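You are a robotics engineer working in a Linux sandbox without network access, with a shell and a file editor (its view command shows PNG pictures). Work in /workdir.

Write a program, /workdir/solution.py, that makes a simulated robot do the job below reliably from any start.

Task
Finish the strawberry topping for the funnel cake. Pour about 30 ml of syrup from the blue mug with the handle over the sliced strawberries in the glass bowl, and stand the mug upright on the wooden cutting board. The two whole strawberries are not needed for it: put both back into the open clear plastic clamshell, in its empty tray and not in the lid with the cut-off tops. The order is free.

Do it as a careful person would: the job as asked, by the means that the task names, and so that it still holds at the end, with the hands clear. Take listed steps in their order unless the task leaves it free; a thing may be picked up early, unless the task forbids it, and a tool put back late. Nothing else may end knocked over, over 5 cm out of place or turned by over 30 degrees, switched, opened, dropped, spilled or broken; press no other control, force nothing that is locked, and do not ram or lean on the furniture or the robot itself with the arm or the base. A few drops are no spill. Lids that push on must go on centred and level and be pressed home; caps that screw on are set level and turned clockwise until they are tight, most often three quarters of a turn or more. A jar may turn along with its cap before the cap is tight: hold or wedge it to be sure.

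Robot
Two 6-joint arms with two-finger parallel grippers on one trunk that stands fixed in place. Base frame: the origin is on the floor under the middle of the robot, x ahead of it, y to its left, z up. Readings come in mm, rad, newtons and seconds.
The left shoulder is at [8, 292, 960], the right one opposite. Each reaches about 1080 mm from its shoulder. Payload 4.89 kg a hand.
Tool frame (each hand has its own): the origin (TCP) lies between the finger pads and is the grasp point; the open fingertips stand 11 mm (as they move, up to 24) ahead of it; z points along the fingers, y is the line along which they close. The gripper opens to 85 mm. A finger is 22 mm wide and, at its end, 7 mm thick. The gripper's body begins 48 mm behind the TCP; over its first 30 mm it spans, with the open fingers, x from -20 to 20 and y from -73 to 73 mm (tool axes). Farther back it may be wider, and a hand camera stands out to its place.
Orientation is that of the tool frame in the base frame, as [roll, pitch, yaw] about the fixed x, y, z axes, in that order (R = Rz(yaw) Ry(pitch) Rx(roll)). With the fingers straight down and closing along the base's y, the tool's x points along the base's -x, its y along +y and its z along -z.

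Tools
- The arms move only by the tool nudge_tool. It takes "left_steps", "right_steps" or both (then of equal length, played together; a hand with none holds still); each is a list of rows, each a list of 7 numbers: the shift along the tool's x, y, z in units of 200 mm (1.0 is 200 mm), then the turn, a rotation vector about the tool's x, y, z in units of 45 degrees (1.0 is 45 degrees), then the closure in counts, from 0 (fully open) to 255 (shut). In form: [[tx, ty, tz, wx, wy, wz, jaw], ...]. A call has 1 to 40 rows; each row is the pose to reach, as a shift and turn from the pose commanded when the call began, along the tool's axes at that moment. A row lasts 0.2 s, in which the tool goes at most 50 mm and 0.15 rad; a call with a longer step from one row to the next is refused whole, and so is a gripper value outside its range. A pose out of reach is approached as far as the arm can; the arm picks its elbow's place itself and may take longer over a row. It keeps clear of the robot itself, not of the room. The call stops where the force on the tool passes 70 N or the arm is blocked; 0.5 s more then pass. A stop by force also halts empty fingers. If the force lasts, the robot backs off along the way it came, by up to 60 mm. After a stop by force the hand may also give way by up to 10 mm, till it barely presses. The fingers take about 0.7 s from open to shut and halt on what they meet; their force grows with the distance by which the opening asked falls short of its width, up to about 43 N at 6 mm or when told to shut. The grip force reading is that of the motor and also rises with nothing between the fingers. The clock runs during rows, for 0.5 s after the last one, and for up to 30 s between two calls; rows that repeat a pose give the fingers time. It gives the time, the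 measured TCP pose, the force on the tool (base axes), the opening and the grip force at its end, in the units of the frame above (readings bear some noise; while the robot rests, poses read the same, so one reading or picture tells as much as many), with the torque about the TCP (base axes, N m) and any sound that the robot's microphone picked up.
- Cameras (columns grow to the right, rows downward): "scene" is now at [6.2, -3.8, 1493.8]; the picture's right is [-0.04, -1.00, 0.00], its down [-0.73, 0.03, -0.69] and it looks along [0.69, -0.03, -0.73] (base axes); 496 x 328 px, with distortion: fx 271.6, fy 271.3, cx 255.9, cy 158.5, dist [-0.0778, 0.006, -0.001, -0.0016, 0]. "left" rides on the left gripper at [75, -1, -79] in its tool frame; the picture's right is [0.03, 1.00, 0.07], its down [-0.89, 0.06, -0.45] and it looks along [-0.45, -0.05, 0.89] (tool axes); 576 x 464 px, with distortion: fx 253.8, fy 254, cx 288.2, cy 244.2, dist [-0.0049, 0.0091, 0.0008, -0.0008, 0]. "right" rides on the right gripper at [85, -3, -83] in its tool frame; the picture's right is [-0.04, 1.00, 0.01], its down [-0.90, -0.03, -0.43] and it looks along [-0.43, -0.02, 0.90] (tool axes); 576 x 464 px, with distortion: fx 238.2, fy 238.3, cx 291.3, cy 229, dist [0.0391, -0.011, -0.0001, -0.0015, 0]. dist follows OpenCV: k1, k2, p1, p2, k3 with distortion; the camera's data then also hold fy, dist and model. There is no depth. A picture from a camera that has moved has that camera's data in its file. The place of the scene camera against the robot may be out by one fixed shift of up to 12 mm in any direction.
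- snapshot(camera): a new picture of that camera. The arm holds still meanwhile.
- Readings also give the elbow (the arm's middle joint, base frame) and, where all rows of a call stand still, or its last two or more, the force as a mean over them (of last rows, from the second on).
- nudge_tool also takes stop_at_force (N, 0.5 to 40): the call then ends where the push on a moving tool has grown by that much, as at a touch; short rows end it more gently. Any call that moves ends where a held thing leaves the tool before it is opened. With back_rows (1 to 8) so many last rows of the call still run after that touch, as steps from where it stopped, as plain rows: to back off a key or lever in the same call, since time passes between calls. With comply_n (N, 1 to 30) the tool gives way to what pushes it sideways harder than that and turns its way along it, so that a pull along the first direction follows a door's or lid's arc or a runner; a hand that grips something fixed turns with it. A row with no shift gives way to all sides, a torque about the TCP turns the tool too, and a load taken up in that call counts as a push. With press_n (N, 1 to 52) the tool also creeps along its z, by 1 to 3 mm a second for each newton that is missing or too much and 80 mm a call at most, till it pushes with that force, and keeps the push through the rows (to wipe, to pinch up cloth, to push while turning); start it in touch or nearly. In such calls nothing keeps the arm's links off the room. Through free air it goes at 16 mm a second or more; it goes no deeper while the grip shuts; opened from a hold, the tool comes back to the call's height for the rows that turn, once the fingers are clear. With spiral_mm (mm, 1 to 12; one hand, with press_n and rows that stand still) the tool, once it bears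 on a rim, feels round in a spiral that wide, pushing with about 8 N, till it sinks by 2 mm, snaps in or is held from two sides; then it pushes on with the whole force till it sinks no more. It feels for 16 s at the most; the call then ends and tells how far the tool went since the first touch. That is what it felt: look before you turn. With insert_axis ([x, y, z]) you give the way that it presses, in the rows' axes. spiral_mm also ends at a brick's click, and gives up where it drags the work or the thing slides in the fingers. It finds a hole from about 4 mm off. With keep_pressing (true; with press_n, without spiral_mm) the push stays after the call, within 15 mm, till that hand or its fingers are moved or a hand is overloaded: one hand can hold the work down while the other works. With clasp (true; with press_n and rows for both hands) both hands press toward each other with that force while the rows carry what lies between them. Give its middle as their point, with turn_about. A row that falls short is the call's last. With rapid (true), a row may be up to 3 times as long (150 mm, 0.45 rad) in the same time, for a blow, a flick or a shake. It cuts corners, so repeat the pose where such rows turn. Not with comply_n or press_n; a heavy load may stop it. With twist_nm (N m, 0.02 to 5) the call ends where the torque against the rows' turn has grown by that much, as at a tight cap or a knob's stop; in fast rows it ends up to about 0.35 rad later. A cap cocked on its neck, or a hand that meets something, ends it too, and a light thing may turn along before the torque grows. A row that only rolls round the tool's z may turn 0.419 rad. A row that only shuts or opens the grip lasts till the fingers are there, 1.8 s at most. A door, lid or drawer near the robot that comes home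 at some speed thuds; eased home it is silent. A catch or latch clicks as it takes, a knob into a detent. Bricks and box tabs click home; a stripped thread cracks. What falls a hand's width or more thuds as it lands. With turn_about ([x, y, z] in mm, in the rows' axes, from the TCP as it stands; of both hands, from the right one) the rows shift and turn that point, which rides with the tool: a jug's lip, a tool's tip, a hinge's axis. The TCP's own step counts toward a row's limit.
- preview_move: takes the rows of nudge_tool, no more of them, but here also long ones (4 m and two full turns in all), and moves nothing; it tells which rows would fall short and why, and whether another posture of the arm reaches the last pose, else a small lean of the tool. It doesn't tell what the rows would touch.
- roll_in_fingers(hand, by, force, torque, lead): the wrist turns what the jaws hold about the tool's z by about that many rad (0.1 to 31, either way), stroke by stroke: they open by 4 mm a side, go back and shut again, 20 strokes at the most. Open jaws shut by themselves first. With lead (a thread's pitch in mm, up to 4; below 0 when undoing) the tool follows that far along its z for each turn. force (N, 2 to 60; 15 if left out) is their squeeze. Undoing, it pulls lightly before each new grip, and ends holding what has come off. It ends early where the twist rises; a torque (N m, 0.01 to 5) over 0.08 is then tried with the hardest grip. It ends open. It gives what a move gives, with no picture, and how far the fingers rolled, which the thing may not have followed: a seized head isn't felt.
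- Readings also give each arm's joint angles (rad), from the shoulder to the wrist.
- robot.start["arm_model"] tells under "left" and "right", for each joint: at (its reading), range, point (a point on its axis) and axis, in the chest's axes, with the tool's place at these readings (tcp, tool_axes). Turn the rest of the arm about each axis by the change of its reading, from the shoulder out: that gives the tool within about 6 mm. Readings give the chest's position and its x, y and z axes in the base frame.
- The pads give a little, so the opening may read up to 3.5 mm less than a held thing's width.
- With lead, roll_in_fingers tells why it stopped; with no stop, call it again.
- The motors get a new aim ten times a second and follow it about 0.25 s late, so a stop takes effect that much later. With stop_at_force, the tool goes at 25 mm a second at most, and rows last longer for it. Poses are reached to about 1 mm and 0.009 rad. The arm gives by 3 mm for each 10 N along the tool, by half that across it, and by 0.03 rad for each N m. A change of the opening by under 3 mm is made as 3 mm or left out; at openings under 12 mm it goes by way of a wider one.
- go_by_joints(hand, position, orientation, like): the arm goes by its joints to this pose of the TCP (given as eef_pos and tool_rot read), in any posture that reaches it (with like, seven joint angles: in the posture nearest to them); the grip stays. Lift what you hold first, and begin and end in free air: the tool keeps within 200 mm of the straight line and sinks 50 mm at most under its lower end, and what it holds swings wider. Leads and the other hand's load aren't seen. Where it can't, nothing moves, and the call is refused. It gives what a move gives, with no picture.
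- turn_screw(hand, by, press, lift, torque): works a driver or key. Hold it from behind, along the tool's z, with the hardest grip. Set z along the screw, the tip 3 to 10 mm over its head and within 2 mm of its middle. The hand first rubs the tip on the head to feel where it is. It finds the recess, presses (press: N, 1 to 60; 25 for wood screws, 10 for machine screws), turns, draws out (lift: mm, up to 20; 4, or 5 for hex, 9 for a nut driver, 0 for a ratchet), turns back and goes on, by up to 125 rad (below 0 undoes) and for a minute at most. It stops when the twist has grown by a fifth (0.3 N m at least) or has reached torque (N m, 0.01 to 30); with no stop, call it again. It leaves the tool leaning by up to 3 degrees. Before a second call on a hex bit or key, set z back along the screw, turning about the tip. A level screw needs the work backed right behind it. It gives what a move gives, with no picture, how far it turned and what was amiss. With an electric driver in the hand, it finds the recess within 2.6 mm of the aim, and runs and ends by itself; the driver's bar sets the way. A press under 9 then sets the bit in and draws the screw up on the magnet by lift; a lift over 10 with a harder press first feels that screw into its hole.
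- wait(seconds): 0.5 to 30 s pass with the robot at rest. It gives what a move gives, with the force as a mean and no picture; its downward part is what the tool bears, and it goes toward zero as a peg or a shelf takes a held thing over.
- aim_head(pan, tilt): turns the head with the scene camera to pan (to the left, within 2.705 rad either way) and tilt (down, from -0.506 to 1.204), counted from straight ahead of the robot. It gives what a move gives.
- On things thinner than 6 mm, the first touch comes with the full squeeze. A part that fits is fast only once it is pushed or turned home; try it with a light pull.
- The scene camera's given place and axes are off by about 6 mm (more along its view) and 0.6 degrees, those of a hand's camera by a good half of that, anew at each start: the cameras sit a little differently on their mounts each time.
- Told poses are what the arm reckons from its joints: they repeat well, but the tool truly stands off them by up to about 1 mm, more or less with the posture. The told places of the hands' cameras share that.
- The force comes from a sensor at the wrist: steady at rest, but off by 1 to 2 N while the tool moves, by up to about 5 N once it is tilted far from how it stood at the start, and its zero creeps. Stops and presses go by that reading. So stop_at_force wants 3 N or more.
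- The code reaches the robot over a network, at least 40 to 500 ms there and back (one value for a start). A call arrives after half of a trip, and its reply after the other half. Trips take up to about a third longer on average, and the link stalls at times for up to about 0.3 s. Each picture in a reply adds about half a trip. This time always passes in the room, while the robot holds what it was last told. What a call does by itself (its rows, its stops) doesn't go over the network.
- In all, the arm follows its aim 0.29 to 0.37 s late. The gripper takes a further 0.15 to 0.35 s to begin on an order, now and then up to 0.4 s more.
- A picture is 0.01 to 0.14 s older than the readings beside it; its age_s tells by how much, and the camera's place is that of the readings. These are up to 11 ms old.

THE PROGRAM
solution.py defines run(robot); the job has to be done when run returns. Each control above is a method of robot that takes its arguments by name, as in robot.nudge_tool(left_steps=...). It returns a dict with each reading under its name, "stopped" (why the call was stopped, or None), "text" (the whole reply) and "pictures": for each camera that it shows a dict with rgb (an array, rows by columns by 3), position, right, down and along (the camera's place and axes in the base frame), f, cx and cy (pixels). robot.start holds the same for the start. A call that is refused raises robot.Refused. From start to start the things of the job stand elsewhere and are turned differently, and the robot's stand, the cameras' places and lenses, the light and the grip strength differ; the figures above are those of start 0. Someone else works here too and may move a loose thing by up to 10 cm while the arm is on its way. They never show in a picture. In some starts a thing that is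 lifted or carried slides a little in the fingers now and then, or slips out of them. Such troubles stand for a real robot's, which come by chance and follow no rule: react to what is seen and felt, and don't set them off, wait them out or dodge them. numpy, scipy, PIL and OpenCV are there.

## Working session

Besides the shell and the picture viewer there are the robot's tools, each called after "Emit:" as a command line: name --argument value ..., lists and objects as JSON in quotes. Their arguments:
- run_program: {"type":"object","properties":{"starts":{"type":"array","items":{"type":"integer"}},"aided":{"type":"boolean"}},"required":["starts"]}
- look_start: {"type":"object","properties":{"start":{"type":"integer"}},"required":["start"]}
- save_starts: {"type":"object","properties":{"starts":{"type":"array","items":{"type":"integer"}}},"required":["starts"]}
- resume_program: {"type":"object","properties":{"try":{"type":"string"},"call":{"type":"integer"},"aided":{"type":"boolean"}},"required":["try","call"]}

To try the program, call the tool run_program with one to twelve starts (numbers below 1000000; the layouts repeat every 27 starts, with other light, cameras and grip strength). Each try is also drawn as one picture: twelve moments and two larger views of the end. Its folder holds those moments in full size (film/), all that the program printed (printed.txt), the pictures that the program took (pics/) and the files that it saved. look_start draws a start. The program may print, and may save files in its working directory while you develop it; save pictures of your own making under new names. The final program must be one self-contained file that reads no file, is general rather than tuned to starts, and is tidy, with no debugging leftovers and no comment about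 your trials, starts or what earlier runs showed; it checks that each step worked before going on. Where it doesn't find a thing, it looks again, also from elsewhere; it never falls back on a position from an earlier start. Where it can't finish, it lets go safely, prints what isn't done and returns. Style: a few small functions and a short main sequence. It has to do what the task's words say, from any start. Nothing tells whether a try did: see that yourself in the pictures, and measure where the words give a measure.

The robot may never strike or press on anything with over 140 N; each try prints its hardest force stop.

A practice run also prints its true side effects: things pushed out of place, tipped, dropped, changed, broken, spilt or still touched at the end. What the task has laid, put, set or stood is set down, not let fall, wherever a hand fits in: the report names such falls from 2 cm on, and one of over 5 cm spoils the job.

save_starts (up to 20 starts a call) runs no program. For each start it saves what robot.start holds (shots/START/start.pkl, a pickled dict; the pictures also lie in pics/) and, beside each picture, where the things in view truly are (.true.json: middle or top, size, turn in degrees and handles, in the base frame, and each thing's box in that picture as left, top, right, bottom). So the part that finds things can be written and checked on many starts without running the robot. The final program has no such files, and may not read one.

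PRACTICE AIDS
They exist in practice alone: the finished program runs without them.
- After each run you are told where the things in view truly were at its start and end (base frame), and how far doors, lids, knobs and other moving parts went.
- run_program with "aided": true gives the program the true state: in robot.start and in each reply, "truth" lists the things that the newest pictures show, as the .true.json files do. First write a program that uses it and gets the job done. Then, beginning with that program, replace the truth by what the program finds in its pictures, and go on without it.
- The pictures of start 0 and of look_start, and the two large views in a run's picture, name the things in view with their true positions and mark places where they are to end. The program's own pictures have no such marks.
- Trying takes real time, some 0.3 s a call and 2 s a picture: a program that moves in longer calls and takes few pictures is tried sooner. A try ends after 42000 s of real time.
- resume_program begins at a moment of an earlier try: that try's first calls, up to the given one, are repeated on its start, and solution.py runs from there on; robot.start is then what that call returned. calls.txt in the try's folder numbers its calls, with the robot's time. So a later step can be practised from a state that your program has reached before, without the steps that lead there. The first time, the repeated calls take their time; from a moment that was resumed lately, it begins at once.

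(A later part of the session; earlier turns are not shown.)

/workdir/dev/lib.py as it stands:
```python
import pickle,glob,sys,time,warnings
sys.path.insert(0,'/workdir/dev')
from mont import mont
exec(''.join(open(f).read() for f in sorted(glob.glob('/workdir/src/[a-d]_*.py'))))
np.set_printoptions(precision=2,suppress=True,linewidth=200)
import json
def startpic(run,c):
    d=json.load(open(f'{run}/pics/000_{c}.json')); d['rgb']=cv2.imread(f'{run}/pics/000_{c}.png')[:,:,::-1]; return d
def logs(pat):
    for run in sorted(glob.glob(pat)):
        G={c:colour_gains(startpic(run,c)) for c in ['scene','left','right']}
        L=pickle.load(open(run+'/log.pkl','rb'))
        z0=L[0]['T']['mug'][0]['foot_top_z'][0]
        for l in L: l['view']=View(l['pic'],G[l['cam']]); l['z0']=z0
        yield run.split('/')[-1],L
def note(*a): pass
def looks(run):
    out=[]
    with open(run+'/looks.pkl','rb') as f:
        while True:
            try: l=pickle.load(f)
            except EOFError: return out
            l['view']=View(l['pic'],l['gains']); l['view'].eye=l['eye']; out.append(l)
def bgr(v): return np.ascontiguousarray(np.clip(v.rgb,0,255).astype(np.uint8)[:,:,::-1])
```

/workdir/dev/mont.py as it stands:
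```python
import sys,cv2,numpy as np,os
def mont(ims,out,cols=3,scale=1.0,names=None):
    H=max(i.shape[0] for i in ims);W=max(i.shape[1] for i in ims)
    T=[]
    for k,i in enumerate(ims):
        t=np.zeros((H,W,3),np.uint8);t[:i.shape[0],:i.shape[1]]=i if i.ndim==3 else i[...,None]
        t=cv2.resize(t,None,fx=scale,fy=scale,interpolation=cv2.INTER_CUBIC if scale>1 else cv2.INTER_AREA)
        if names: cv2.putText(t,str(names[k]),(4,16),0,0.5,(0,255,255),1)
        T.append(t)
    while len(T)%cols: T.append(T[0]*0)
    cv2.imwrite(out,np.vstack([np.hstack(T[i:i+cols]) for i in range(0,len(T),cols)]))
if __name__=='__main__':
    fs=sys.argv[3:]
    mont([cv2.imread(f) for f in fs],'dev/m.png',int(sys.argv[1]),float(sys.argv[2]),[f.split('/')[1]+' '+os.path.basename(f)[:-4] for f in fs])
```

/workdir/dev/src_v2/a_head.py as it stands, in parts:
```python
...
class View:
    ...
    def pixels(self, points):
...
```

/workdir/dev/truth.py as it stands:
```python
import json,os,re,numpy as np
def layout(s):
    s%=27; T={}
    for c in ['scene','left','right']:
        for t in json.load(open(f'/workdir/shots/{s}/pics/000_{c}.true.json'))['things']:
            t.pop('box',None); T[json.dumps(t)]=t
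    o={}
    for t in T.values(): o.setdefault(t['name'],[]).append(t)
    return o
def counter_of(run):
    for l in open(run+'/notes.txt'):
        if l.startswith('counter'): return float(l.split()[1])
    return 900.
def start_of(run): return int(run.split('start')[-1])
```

View /workdir/dev/m.png

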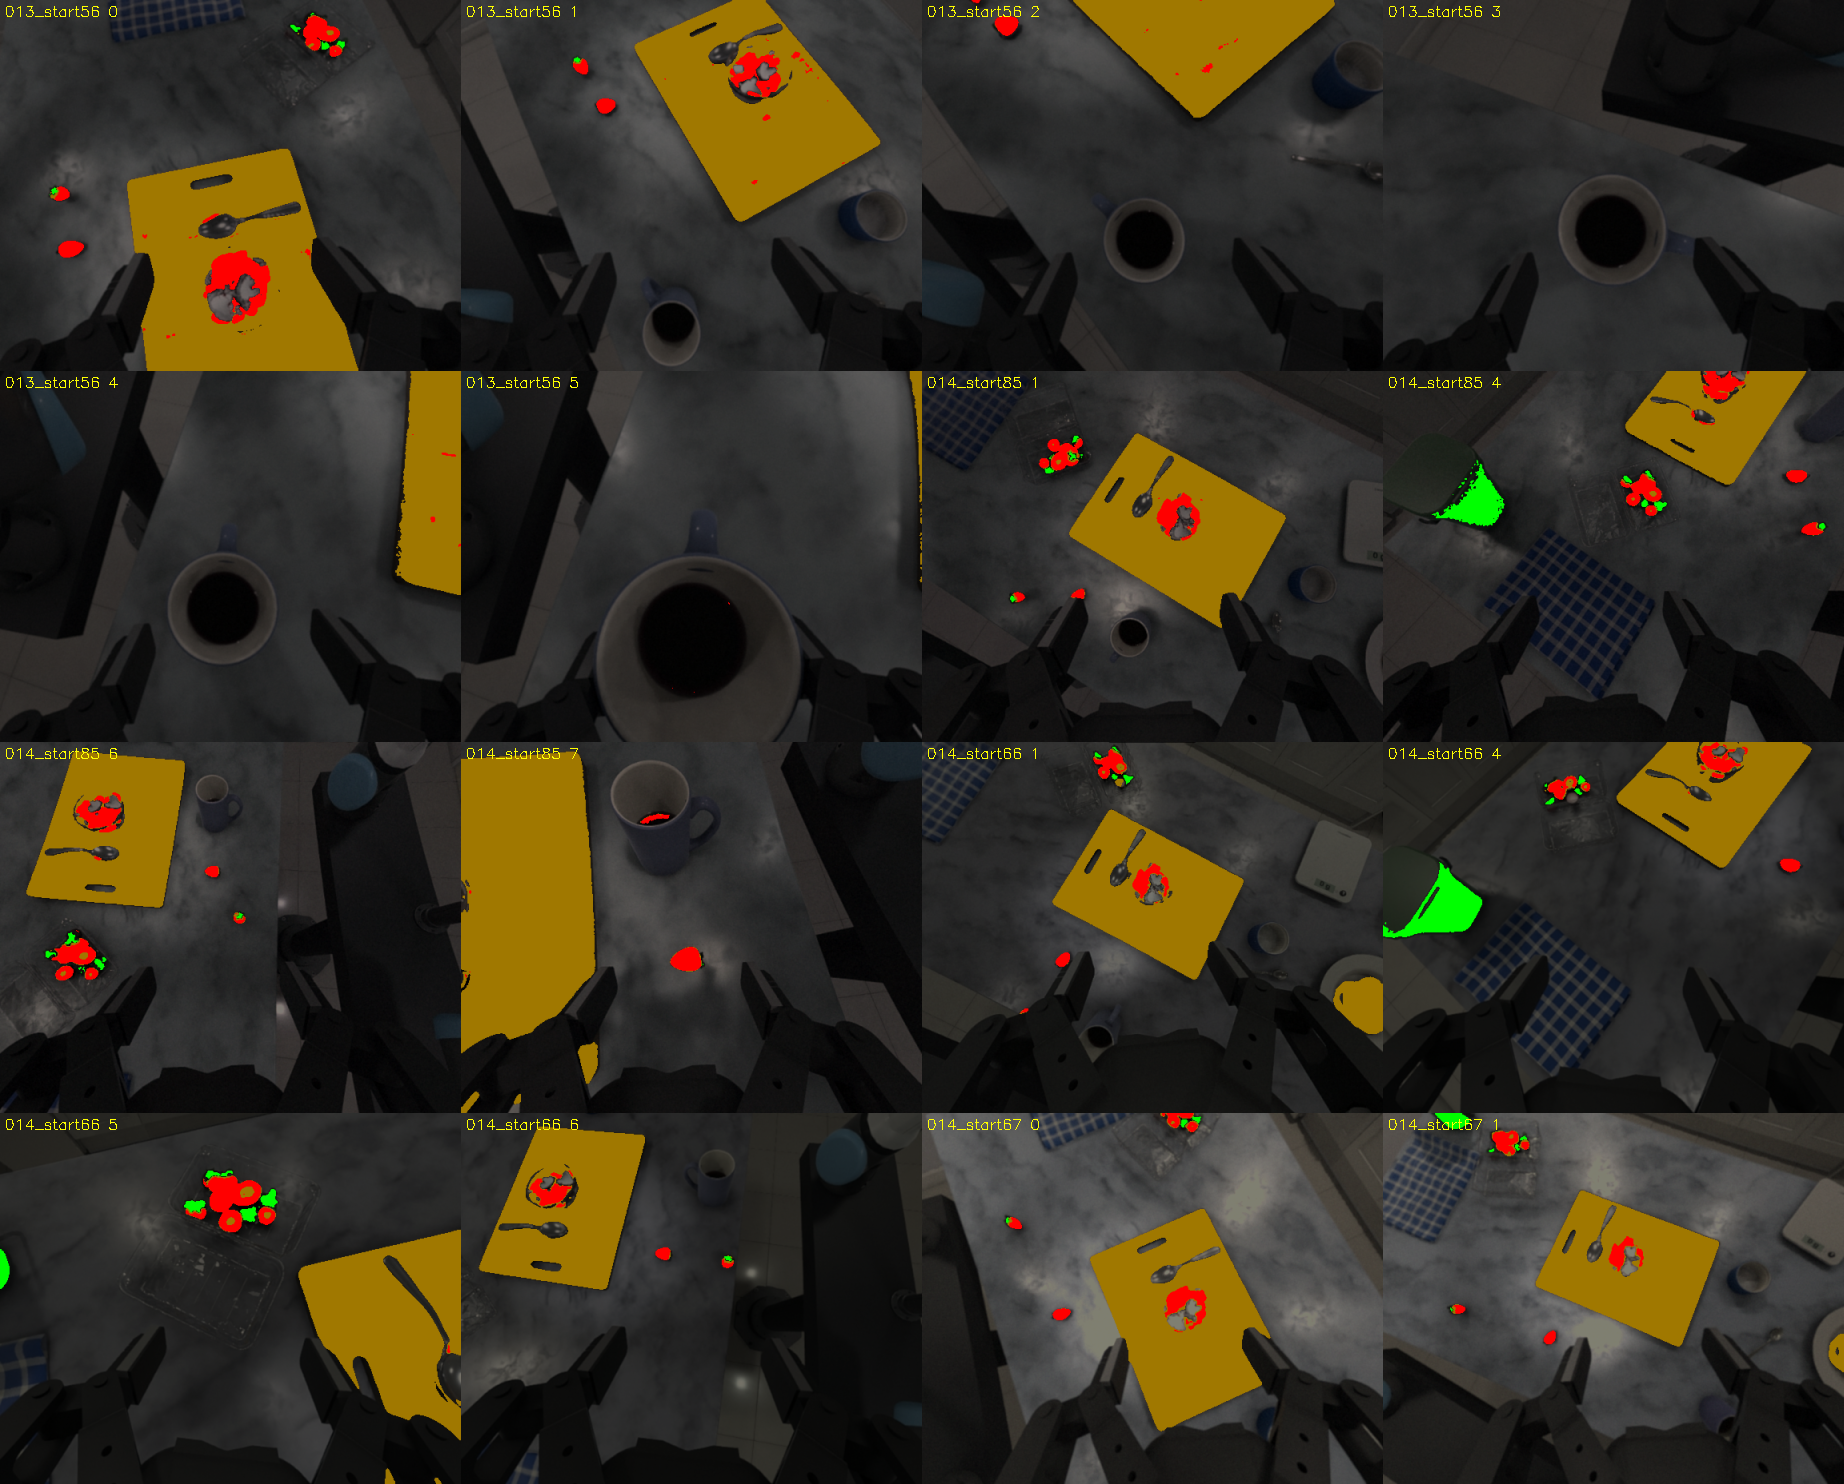

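```bash
cd /workdir && for r in runs/014*; do echo == $r; grep "^fit_mug\|^grip\|^bowl\|^camera" $r/notes.txt | tail -n +2 | head -19 | cut -c1-90; done | head -230
```

```text
== runs/014_start54
fit_mug [ 558.3 -390.4 1005.3] [ 0.2 -0.1] 53.62 120 117
fit_mug [ 558.4 -391.  1005.6] [0.1 0.5] 54.18 120 115
fit_mug [ 558.4 -390.4 1005.5] [ 0.4 -0.1] 54.01 120 112
camera error [ 4.5 -0.4 -6.2] [ 558.7 -390.8  997.8]
fit_mug [ 559.  -391.1  998.1] [ 0.5 -0. ] 54.2 84 106
fit_mug [ 559.4 -391.2  998.1] [ 0.5 -0. ] 54.21 85 104
fit_mug [ 653.6 -325.4 1033.4] [0.5 0.1] 54.03 85 107
grip [0.3 0.2 0. ] -0.0 ml 131.48
fit_mug [ 807.3 -219.1 1078.3] [ 1.1 -0.6] 54.03 104 115
grip [-0.4  0.2  0.8] -0.21 ml 131.48
bowl [885.9 -88.  970.8] [-4.6  1.6  0. ]
bowl [885.8 -94.1 970.8] [-0.1 -6.1  0. ]
bowl at ready side 1.01 brim 57.69 tilt 63.14
fit_mug [ 801.2 -216.4 1077.9] [-0.7 -4. ] 58.36 107 113
grip [-0.7  0.   4.2] -4.42 ml 114.73
bowl [888.4 -92.6 970.8] [ 2.4 -4.6  0. ]
fit_mug [ 793.7 -212.1 1016.1] [ 0.2 -0.2] 58.46 120 114
fit_mug [ 793.9 -212.1 1015.8] [ 0.2 -0.2] 57.85 120 112
fit_mug [ 793.4 -212.  1023.6] [ 0.2 -0.2] 58.19 120 115
== runs/014_start59
fit_mug [ 464.4 -427.  1006.7] [0.2 0. ] 49.26 120 116
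fit_mug [ 462.2 -429.3 1006.2] [0.2 0.3] 49.67 120 113
fit_mug [ 466.7 -427.2 1006.1] [ 0.2 -0.1] 49.3 120 109
camera error [ 3.4 -2.4 -0.9] [ 465.3 -430.2 1003.4]
fit_mug [ 465.5 -431.  1003.8] [-0.  -0.2] 49.39 83 116
fit_mug [ 465.6 -431.3 1003.9] [-0.1 -0.2] 49.55 92 115
fit_mug [ 552.7 -394.6 1038.3] [-0.3 -0.2] 49.32 87 110
grip [-0.1 -0.3  0.3] -0.09 ml 149.73
fit_mug [ 718.5 -324.6 1086.1] [-0.4 -0.9] 50.3 83 118
grip [-0.2  0.1 -0.3] -0.74 ml 145.91
bowl [ 817.8 -206.7  976.4] [ 1.6 -2.1  0. ]
bowl [ 820.9 -213.7  976.4] [ 3.1 -7.1  0. ]
bowl at ready side 1.01 brim 54.82 tilt 60.05
fit_mug [ 718.9 -326.3 1085.4] [-0.4 -0.1] 57.68 81 118
grip [ 0.3 -0.3 -0.6] -0.05 ml 117.34
bowl [ 822.9 -205.   976.4] [5.1 1.6 0. ]
fit_mug [ 710.5 -318.3 1021. ] [0.3 0.1] 57.33 120 111
== runs/014_start61
fit_mug [ 557.5 -336.7  986.8] [-0.2  0.4] 49.87 115 109
fit_mug [ 558.9 -337.2  986.1] [-0.  -0.6] 49.45 120 110
fit_mug [ 557.5 -336.2  986. ] [-0.1  0.4] 49.08 120 113
camera error [-1.1 -1.   0.5] [ 558.7 -336.1  987. ]
fit_mug [ 558.4 -335.9  986.7] [0.2 0.4] 48.9 89 116
fit_mug [ 558.2 -335.9  986.7] [0.2 0.4] 48.89 99 116
fit_mug [ 628.7 -299.2 1021.6] [0.1 1. ] 48.43 88 111
grip [-0.3 -0.1  0.6] 0.11 ml 153.17
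fit_mug [ 781.1 -217.  1065.5] [-0.7  1.1] 48.9 98 110
grip [-1.  -0.2  2.2] 0.12 ml 151.34
bowl [866.7 -84.3 960. ] [1.8 2.6 0. ]
bowl [869.1 -92.3 960. ] [ 2.4 -8.   0. ]
bowl at ready side 1.01 brim 54.68 tilt 59.91
fit_mug [ 784.6 -215.1 1064.9] [-0.2 -1.2] 55.49 102 106
grip [-3.6  0.1  6.1] -1.92 ml 125.83
bowl [872.5 -83.2 960. ] [5.8 1.  0. ]
fit_mug [ 775.4 -214.6 1004.7] [-0.1  0.1] 56.79 120 109
== runs/014_start63
fit_mug [ 490.2 -544.1 1004.1] [0.  0.1] 58.87 120 112
fit_mug [ 488.7 -543.4 1003.9] [0.3 0.3] 58.71 120 105
fit_mug [ 490.  -544.4 1003.7] [-0.1  0. ] 58.5 120 104
camera error [ 2.7  0.7 -2.4] [ 488.9 -544.4 1000.2]
fit_mug [ 488.9 -544.9 1000.3] [ 0.  -0.1] 59.1 84 96
fit_mug [ 489.  -544.9 1000.3] [ 0.  -0.1] 59.12 90 101
fit_mug [ 575.  -461.3 1035.4] [ 0.2 -0.2] 58.68 90 88
grip [-0.1 -0.  -0.2] 0.06 ml 113.49
fit_mug [ 715.6 -325.4 1081.8] [ 0.3 -0.3] 58.95 90 100
grip [-0.5  0.2 -0.5] 0.09 ml 112.43
bowl [ 809.1 -204.1  973.2] [-2.9 -0.4  0. ]
bowl [ 804.8 -207.6  973.2] [-4.3 -3.6  0. ]
bowl at ready side 1.01 brim 60.61 tilt 66.35
fit_mug [ 711.2 -324.1 1082. ] [-0.6 -1.1] 67.34 89 117
grip [-0.1  0.4  0.4] -0.88 ml 79.97
bowl [ 814.5 -205.8  973.2] [ 5.4 -1.8  0. ]
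fit_mug [ 712.6 -322.2 1018.6] [ 0.  -0.1] 66.4 120 114
== runs/014_start64
fit_mug [ 615.5 -248.2 1006.1] [-0.  -0.3] 55.35 118 109
fit_mug [ 611.7 -255.2 1006. ] [0.5 0.5] 55.82 120 113
fit_mug [ 614.  -248.7 1006. ] [ 0.1 -0.3] 55.62 119 111
camera error [ 4.8 -1.8  0.5] [ 615.7 -252.9 1003.7]
fit_mug [ 616.2 -253.8 1003.3] [ 0.3 -0.2] 55.7 90 96
fit_mug [ 616.3 -253.5 1003.2] [ 0.4 -0.2] 55.51 93 100
fit_mug [ 688.4 -220.1 1034.3] [-0.  -0.6] 55.66 100 92
grip [-1.8 -0.1  2.3] -0.8 ml 125.15
fit_mug [ 835.6 -151.9 1081.8] [-0.3 -0.9] 55.43 98 114
grip [-1.8  0.2  2.5] -0.6 ml 126.06
bowl [905.2 -17.6 976.7] [-7.1 -0.9  0. ]
bowl [905.9 -24.9 976.7] [ 0.8 -7.3  0. ]
bowl at ready side 1.01 brim 58.73 tilt 64.27
fit_mug [ 829.2 -152.4 1086.5] [-0.5 -1.1] 64.61 94 118
grip [-1.9 -0.   2.3] -1.09 ml 90.51
bowl [915.4 -16.3 976.7] [10.3  1.2  0. ]
fit_mug [ 830.7 -147.8 1021.7] [ 0.  -0.5] 64.13 120 114
== runs/014_start65
fit_mug [ 580.4 -313.2  983.5] [0.3 0.1] 57.54 119 113
fit_mug [ 580.3 -313.7  982.9] [0.2 0.1] 58.03 120 112
fit_mug [ 577.6 -321.   982.8] [0.4 0.4] 58.05 114 104
camera error [ 0.3 -3.4  6.6] [ 582.2 -318.6  988.1]
fit_mug [ 582.6 -317.9  988.1] [0.2 0.5] 58.74 81 110
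fit_mug [ 582.6 -318.   988.1] [0.2 0.5] 58.76 87 110
fit_mug [ 617.7 -305.2 1023.6] [-0.3 -0. ] 58.43 85 91
grip [-0.5 -0.4 -0.2] -0.14 ml 114.44
fit_mug [ 765.3 -246.5 1070.3] [-0.1 -0.2] 58.53 85 95
grip [-0.3  0.1  0.1] -0.0 ml 114.05
bowl [ 852.3 -121.7  961.1] [ 0.9 -4.3  0. ]
bowl [ 848.5 -124.9  961.1] [-3.9 -3.3  0. ]
bowl at ready side 1.01 brim 60.24 tilt 65.94
fit_mug [ 764.3 -249.1 1070.7] [-0.1  0.4] 68.45 84 111
grip [-0.4 -0.2  0. ] 0.3 ml 75.67
bowl [ 857.2 -123.4  961.1] [ 4.9 -1.8  0. ]
fit_mug [ 761.7 -243.4 1007. ] [0.2 0. ] 67.54 120 114
== runs/014_start66
fit_mug [ 490.9 -219.7  993.9] [0.1 0.1] 50.44 114 110
fit_mug [ 483.5 -218.3  993.5] [ 0.1 -0.1] 50.6 114 108
fit_mug [ 489.3 -217.1  993.5] [0. 0.] 50.54 114 112
camera error [-1.   3.9  2.7] [ 486.9 -220.2  996.3]
fit_mug [ 486.8 -220.   996.1] [-0.1  0.4] 50.25 88 114
fit_mug [ 487.  -219.9  996.2] [-0.1  0.4] 50.27 97 115
fit_mug [ 631.3 -258.7 1027.7] [-0.3 -0.8] 50.49 94 113
grip [-2.1  0.2  1.8] -0.97 ml 145.17
fit_mug [ 778.2 -299.3 1070.6] [-0.2 -1.6] 50.31 96 111
grip [-5.3  0.1  4.3] -1.86 ml 145.86
bowl [ 874.7 -169.8  969.3] [-0.   4.8  0. ]
bowl [ 871.  -171.1  969.3] [-3.6 -1.3  0. ]
bowl at ready side 1.01 brim 55.49 tilt 60.76
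fit_mug [ 779.3 -291.1 1078.5] [-0.2  0.9] 57.89 97 104
grip [-5.4 -0.2  4.4] -1.62 ml 116.52
bowl [ 873.3 -164.3  969.3] [-1.4  5.5  0. ]
fit_mug [ 776.5 -296.3 1014.7] [0.  0.1] 58.24 120 110
== runs/014_start67
== runs/014_start68
fit_mug [ 445.9 -282.   999. ] [-0.2 -0.2] 53.37 119 107
fit_mug [ 444.7 -284.9  999.3] [-0.2  0.1] 53.34 120 115
fit_mug [ 442.2 -276.9  999. ] [ 0.2 -0.5] 53.89 118 111
camera error [ 1.7  5.5 -0.4] [ 439.9 -282.   997.7]
fit_mug [ 440.1 -282.8  997.9] [ 0.4 -0.4] 54.18 87 113
fit_mug [ 440.2 -282.6  998.2] [ 0.5 -0.3] 54.41 88 114
fit_mug [ 533.  -264.4 1032.1] [ 0.2 -0.3] 54.1 94 103
grip [0.1 0.  0.3] 0.19 ml 131.21
fit_mug [ 685.4 -233.8 1079.7] [ 0.1 -0.2] 54.31 91 111
grip [ 0.3 -0.3  0.1] 0.3 ml 130.39
bowl [759.  -92.5 970.7] [-5.   7.5  0. ]
bowl [752.3 -95.6 970.7] [-6.8 -3.1  0. ]
bowl at ready side 1.01 brim 57.39 tilt 62.81
fit_mug [ 681.1 -226.4 1080.4] [-0.7 -0.1] 62.1 88 109
grip [ 0.4 -0.1 -0.2] 0.19 ml 100.23
bowl [767.8 -87.4 970.7] [8.8 5.2 0. ]
fit_mug [ 676.6 -228.7 1015.8] [-0.3 -0.2] 61.37 120 112
== runs/014_start82
fit_mug [ 632.  -462.7  993.6] [-0.2  0.1] 53.7 120 104
fit_mug [ 633.7 -465.1  994.1] [ 0.3 -0.1] 54.24 120 111
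fit_mug [ 632.  -462.6  994.2] [-0.2  0.1] 53.93 120 107
camera error [ 3.7 -1.8 -6.7] [ 633.9 -463.1  986.6]
fit_mug [ 633.9 -463.3  986.7] [0.1 0.2] 54.52 87 106
fit_mug [ 633.8 -463.3  987. ] [0.2 0.1] 54.71 95 104
fit_mug [ 684.5 -374.9 1019. ] [-0.1 -1.2] 54.03 94 97
grip [-3.3 -0.4  1.9] -1.11 ml 131.48
fit_mug [ 782.4 -200.3 1065.4] [ 0.3 -1.2] 54.13 96 102
grip [-3.1 -0.1  1.5] -1.14 ml 131.09
bowl [867.  -67.1 959.6] [ 3.5 -0.9  0. ]
bowl [867.8 -76.2 959.6] [ 0.7 -9.   0. ]
bowl at ready side 1.01 brim 57.69 tilt 63.13
fit_mug [ 786.4 -199.  1068.3] [-0.3 -1.1] 61.46 95 115
grip [-2.9  0.2  2. ] -0.88 ml 102.73
bowl [871.9 -61.2 959.6] [4.9 5.9 0. ]
fit_mug [ 772.  -190.4 1004.5] [ 0.  -0.2] 61.23 120 113
== runs/014_start83
fit_mug [ 417.5 -468.2  987.4] [-0.2  0.2] 48.01 116 107
fit_mug [ 411.9 -466.2  988.3] [ 0.3 -0.2] 48.23 119 110
fit_mug [ 416.6 -465.5  987.9] [-0.3 -0.3] 48.25 120 113
camera error [-0.7  2.5  4.3] [ 414.6 -467.9  991.8]
fit_mug [ 414.3 -468.4  991.9] [-0.  -0.1] 48.39 84 115
fit_mug [ 414.1 -468.5  992. ] [-0.1 -0.2] 48.4 87 115
fit_mug [ 537.9 -406.3 1027.1] [-0.5 -0.6] 48.56 94 113
grip [ 0.2  0.3 -0.1] -0.14 ml 152.65
fit_mug [ 700.2 -324.8 1073.2] [-0.3 -0.3] 48.58 90 113
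grip [-0.2  0.2 -0.2] 0.03 ml 152.57
bowl [ 793.5 -194.6  964.8] [-3.4  9.4  0. ]
bowl [ 792.5 -206.   964.8] [ -1.1 -11.4   0. ]
bowl at ready side 1.01 brim 54.05 tilt 59.25
fit_mug [ 698.3 -317.5 1073.2] [-0.6  0.2] 55.73 91 115
grip [-0.2  0.2 -0.4] 0.43 ml 124.92
bowl [ 799.4 -195.   964.8] [ 5.9 -0.4  0. ]
fit_mug [ 692.7 -319.7 1010.1] [-0.4  0.1] 56.02 120 118
== runs/014_start85
fit_mug [ 536.1 -264.4  988.1] [ 0.  -0.3] 56.04 120 116
fit_mug [ 535.8 -264.7  988.1] [-0.  -0.3] 55.66 119 114
fit_mug [ 535.6 -265.4  987.9] [ 0.3 -0.2] 55.33 119 112
camera error [ 0.3 -0.3  0.3] [ 536.  -265.1  987.9]
fit_mug [ 536.1 -265.2  988.1] [0.  0.1] 55.31 87 120
fit_mug [ 536.1 -265.1  988. ] [-0.   0.1] 55.15 92 120
fit_mug [ 574.9 -285.2 1022.6] [ 0.1 -0.1] 54.91 93 117
grip [-0.2 -0.1  0.2] -0.06 ml 128.08
fit_mug [ 713.9 -358.1 1070.2] [0.3 0.4] 54.61 91 114
grip [-0.4 -0.   0.2] -0.12 ml 129.24
bowl [ 816.7 -237.2  960.9] [-1.9  6.1  0. ]
bowl [ 813.9 -244.7  960.9] [-2.7 -7.5  0. ]
bowl at ready side 1.01 brim 58.58 tilt 64.11
fit_mug [ 714.9 -352.7 1070.8] [0.8 0.2] 65.49 88 112
grip [-0.3 -0.1  0.3] -0.07 ml 87.14
bowl [ 828.6 -235.4  960.9] [12.   1.8  0. ]
fit_mug [ 709.2 -344.7 1005.8] [ 0.1 -0.1] 64.47 120 109
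```

```bash
cd /workdir && cat > dev/t23.py <<'E'
from lib import *
from truth import *
# berry at check pose and then in hand
ims=[];names=[]
for run in sorted(glob.glob(sys.argv[1])):
    L=looks(run)
    for i,l in enumerate(L):
        if l['cam']=='left' and l['held'] and not L[i-1]['held']:
            for j,d in ((i-1,65),(i,8)):
                v=L[j]['view']; uv=v.pixels(L[j]['p']+d*L[j]['R'][:,2])
                c=cv2.getRectSubPix(bgr(v),(130,130),tuple(map(float,uv)))
                c=(255*(c/255.)**0.6).astype(np.uint8)
                ims.append(cv2.resize(c,(220,220),interpolation=cv2.INTER_CUBIC)); names.append(f'{start_of(run)} {j}')
mont(ims,'dev/m.png',8,1.0,names)
E
python3 dev/t23.py 'runs/014*'
```

```text
(no output)
```

View /workdir/dev/m.png

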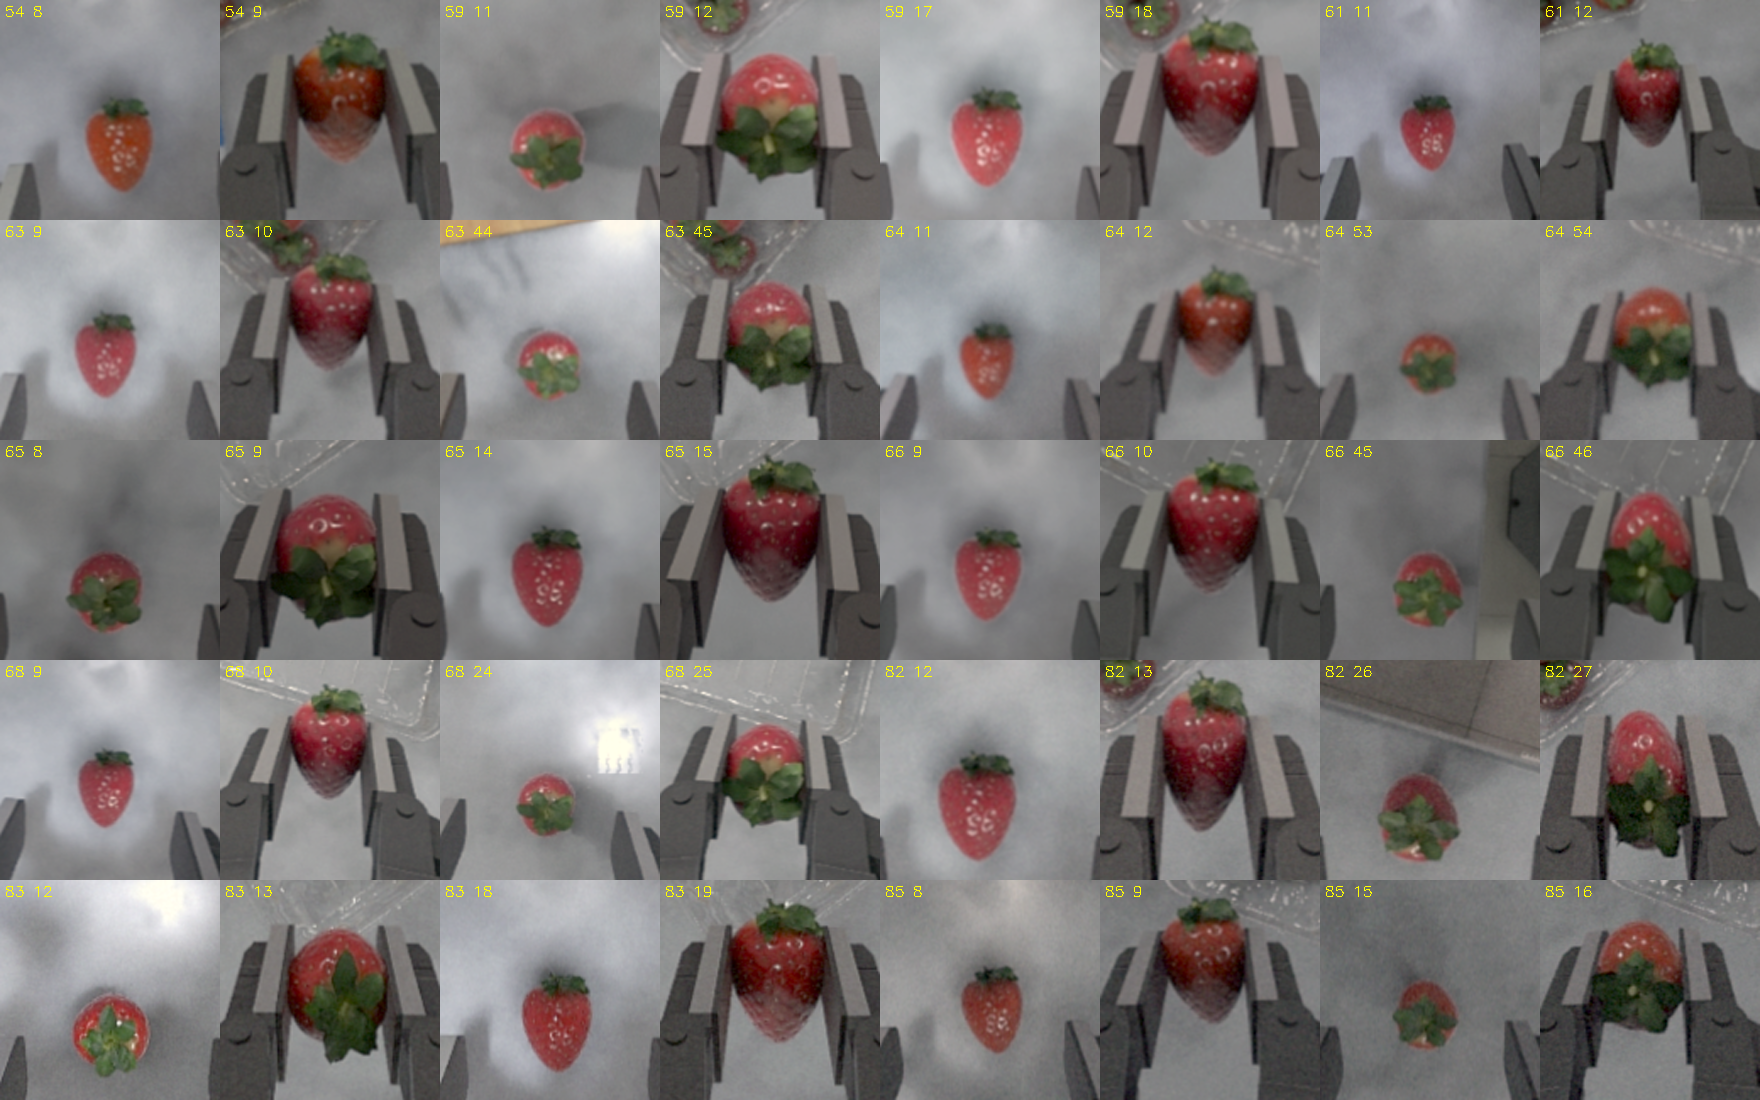

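```bash
cd /workdir && grep -n -B28 -A14 "TROUBLE a place" runs/014_start68/notes.txt | cut -c1-190; grep -n -A22 "only 17" runs/014_start54/notes.txt | cut -c1-190; cat dev/t17.py
```

```text
136-option [-12. -45.   0.] 10.0 16.02 46.01
137-option [-12. -30.   0.] 10.0 0.0 10.55
138-option [-12. -15.   0.] 20.0 0.0 20.89
139-option [ -0. -45.   0.] 20.0 17.62 48.74
140-option [-12.  -0.   0.] 20.0 0.0 32.41
141-option [ -0. -30.   0.] 20.0 0.0 12.03
142-option [-12.  15.   0.] 20.0 0.0 46.62
143-option [  0. -15.   0.] 20.0 0.0 22.46
144-option [-12.  30.   0.] 20.0 0.0 57.2
145-option [ 12. -45.   0.] 20.0 17.62 49.21
146-option [0. 0. 0.] 20.0 0.0 32.81
147-option [-12.  45.   0.] 20.0 9.8 76.69
148-option [ 12. -30.   0.] 20.0 0.0 12.61
149-option [-0. 15.  0.] 20.0 0.0 51.92
150-option [ 12. -15.   0.] 20.0 0.0 23.57
151-option [ 0. 30.  0.] 20.0 0.0 68.32
152-option [12.  0.  0.] 20.0 0.0 36.19
153-option [ 0. 45.  0.] 20.0 9.8 83.78
154-option [12. 15.  0.] 20.0 0.0 52.78
155-option [12. 30.  0.] 20.0 0.0 67.88
156-option [12. 45.  0.] 30.0 2.82 69.8
157-left at [ 975.1  288.1 1019.8] err [-2.5  0.8  1. ] 25.2 4.1 [-0.014, 1.176, 0.0, 0.099, 1.473, 1.529, 2.909] [0.4, -0.1, -0.2] None
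158-LOOK 26 []
159-left at [986.8 285.  960.1] err [-1.   0.   0.4] 25.2 4.4 [-0.01, 1.241, 0.0, 0.117, 1.531, 1.527, 2.908] [0.6, -0.4, 0.1] None
160-left at [987.4 285.2 934.3] err [ 0.6  0.2 -0.4] 25.2 4.7 [-0.01, 1.197, 0.0, 0.271, 1.642, 1.527, 2.908] [0.0, -0.1, 0.8] None
161-left at [987.5 285.2 934.4] err [0.1 0.  0.1] 41.3 0.0 [-0.01, 1.216, 0.0, 0.227, 1.609, 1.527, 2.908] [-0.3, 0.5, -0.4] None
162-left at [986.8 284.3 959.8] err [-1.  -0.7  0.1] 41.3 0.1 [-0.009, 1.243, 0.0, 0.113, 1.529, 1.527, 2.908] [0.1, 0.6, -0.3] None
163-left at [980.5 286.8 988.5] err [  2.9  -0.5 -30.3] 41.3 0.0 [-0.012, 1.251, 0.0, 0.019, 1.447, 1.527, 2.906] [-0.4, -0.2, -0.3] None
164:TROUBLE a place is out of reach
165-left at [980.5 286.8 988.4] err [ 0.   0.  -0.1] 55.3 0.1 [-0.012, 1.251, 0.0, 0.019, 1.447, 1.527, 2.906] [-0.6, -0.2, -0.5] None
166-left at [ 978.4  286.4 1001. ] err [ -2.1  -0.4 -79. ] 55.3 0.0 [-0.012, 1.229, 0.0, 0.037, 1.449, 1.527, 2.906] [0.0, 0.1, -0.7] None
167-left at [ 978.4  286.4 1001.1] err [0.  0.  0.1] 85.0 0.2 [-0.012, 1.229, 0.0, 0.035, 1.449, 1.527, 2.906] [0.0, 0.1, -0.6] None
168-left at [ 924.9  302.2 1041.4] err [ 0.1  0.5 -0.4] 85.0 0.0 [-0.063, 0.668, 0.0, 1.185, 2.442, 1.412, 2.913] [-0.1, -0.3, 0.6] None
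169-LOOK 27 []
170-tray score 24.89 8.35
171-tray [1012.2  307.1  902.7] -24.0 [(array([1030.6,  333.6,  920.7]), 866.25, 27.143818528092204, 39.11579815428887), (array([1019. ,  276.8,  920.7]), 738.0, 25.41562022786024, 35.996522
172-left at [ 398.7  597.3 1249. ] err [-1.3 -2.7 -1. ] 85.0 0.0 [-0.843, -0.278, 0.0, 1.532, 1.26, 1.567, 0.504] [-0.1, 0.3, 0.1] None
173-right at [ 794.9 -147.7 1201.7] err [-1.4  1.9 -2.7] 85.0 0.0 [0.007, 0.539, 0.0, 0.876, 1.576, 0.986, 1.857] [2.0, 2.2, 1.3] None
174-LOOK 28 []
175-board [760.8 -97.7 920.7] 379.27 525.46 98.49
176-right at [ 607.8 -211.1 1262.3] err [-0.2 -0.5 -0.1] 85.0 0.2 [-0.017, -0.105, 0.0, 1.604, 2.009, 1.216, 2.592] [0.7, 2.0, 2.3] None
177-LOOK 29 []
178-board [ 758.5 -105.7  920.7] 384.12 528.05 100.0
194:TROUBLE only 17 ml are poured so far
195-right at [ 790.5 -232.4 1057.7] err [0. 0. 0.] 85.2 0.0 [-0.117, 0.503, 0.0, 1.286, 1.871, 0.965, 1.703] [0.4, 0.5, 0.0] None
196-right at [ 790.4 -232.1 1080.6] err [-0.1  0.3  0.6] 85.2 0.1 [-0.117, 0.49, 0.0, 1.244, 1.819, 0.965, 1.703] [0.2, 0.4, -0.3] None
197-right at [ 790.5 -232.1 1080.5] err [ 0.1  0.  -0.1] 85.2 0.1 [-0.117, 0.492, 0.0, 1.244, 1.819, 0.965, 1.703] [0.3, 0.4, -0.4] None
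198-right at [ 795.9 -150.9 1211.5] err [ 0.7 -0.5 -0. ] 85.2 0.1 [0.0, 0.545, 0.0, 0.845, 1.548, 0.983, 1.857] [0.3, 0.4, -0.4] None
199-LOOK 42 []
200-board [880.9 -96.2 920.8] 382.63 526.97 68.0
201-right at [ 720.9 -200.5 1268.9] err [ 0.2 -0.2 -0.6] 85.2 0.0 [0.017, 0.166, 0.0, 1.312, 2.016, 1.258, 2.677] [0.9, 0.5, 0.0] None
202-LOOK 43 []
203-board [882.4 -95.  920.8] 383.85 527.9 96.0
204-right at [ 794.1 -149.2 1212.2] err [-1.1  1.2  0.7] 85.2 0.0 [0.003, 0.536, 0.0, 0.857, 1.56, 0.986, 1.859] [0.3, 0.4, 0.0] None
205-LOOK 44 []
206-pool [ 792.1 -217.2  953.8]
207-right at [ 784.8 -237.8 1096.4] err [-0.4 -0.8 -0.1] 85.2 0.0 [-0.126, 0.443, 0.0, 1.292, 1.88, 0.969, 1.827] [0.8, 0.4, 0.5] None
208-LOOK 45 []
209-fit_mug [ 793.9 -212.1 1015.8] [ 0.2 -0.2] 57.85 120 112
210-right at [ 802.6 -224.7 1071.2] err [-10.8  -8.4  13.4] 85.2 0.0 [-0.054, 1.096, 0.0, 0.056, 0.703, 1.143, 0.717] [-0.4, 0.5, -1.2] None
211-TROUBLE a place is out of reach
212-right at [ 801.9 -224.7 1071.4] err [0. 0. 0.] 85.2 0.0 [-0.054, 1.094, 0.0, 0.061, 0.705, 1.141, 0.717] [-0.2, 0.2, -0.7] None
213-right at [ 800.5 -224.3 1079.1] err [-1.4  0.4 -0.9] 85.2 0.1 [-0.052, 1.096, 0.0, 0.035, 0.689, 1.143, 0.719] [-0.4, 0.9, -1.0] None
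214-right at [ 800.6 -224.3 1078.9] err [ 0.1  0.  -0.2] 85.2 0.0 [-0.052, 1.096, 0.0, 0.035, 0.689, 1.143, 0.719] [-0.1, 0.9, -0.8] None
215-right at [ 797.1 -151.3 1212.7] err [ 1.9 -0.9  1.2] 85.2 0.0 [-0.002, 0.55, 0.0, 0.833, 1.536, 0.976, 1.852] [0.6, 0.5, -0.5] None
216-LOOK 46 []
from ik import *
import re
corners = np.array([[11, 47, 12], [12, 52, -20], [20, 68, -34], [20, 73, -48], [20, 73, -78], [38, 40, -90],[38,38,-160]])
edge = np.concatenate([np.linspace(a, b, 8) for a, b in zip(corners, corners[1:])])
H=np.concatenate([edge * [x, y, 1] for x in (-1, 1) for y in (-1, 1)])
for r in sorted(glob.glob(sys.argv[1])):
    o=[]
    for l in open(r+'/notes.txt'):
        if l.startswith('bowl [') and not o: bowl=np.array(l.split('[')[1].split(']')[0].split(),float); o.append('')
        if l.startswith('right at') and o:
            g=re.findall(r'\[[^\]]*\]',l); q=eval(g[2]); _,R=fk('right',q); p=np.array(g[0][1:-1].split(),float)
            t=np.degrees(np.arccos(min(1,(R@tool_axes(0.).T@UP)[2])))
            gap=float(l.split(']')[2].split()[0])
            if t>40 and gap<82:
                h=p+H@R.T; k=h[:,2].argmin()
                o.append(f'T{t:.0f} low {h[k,2]-bowl[2]:.0f} r {apart(h[k],bowl):.0f} F{g[3]}')
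    print(r[-2:],*o)
```

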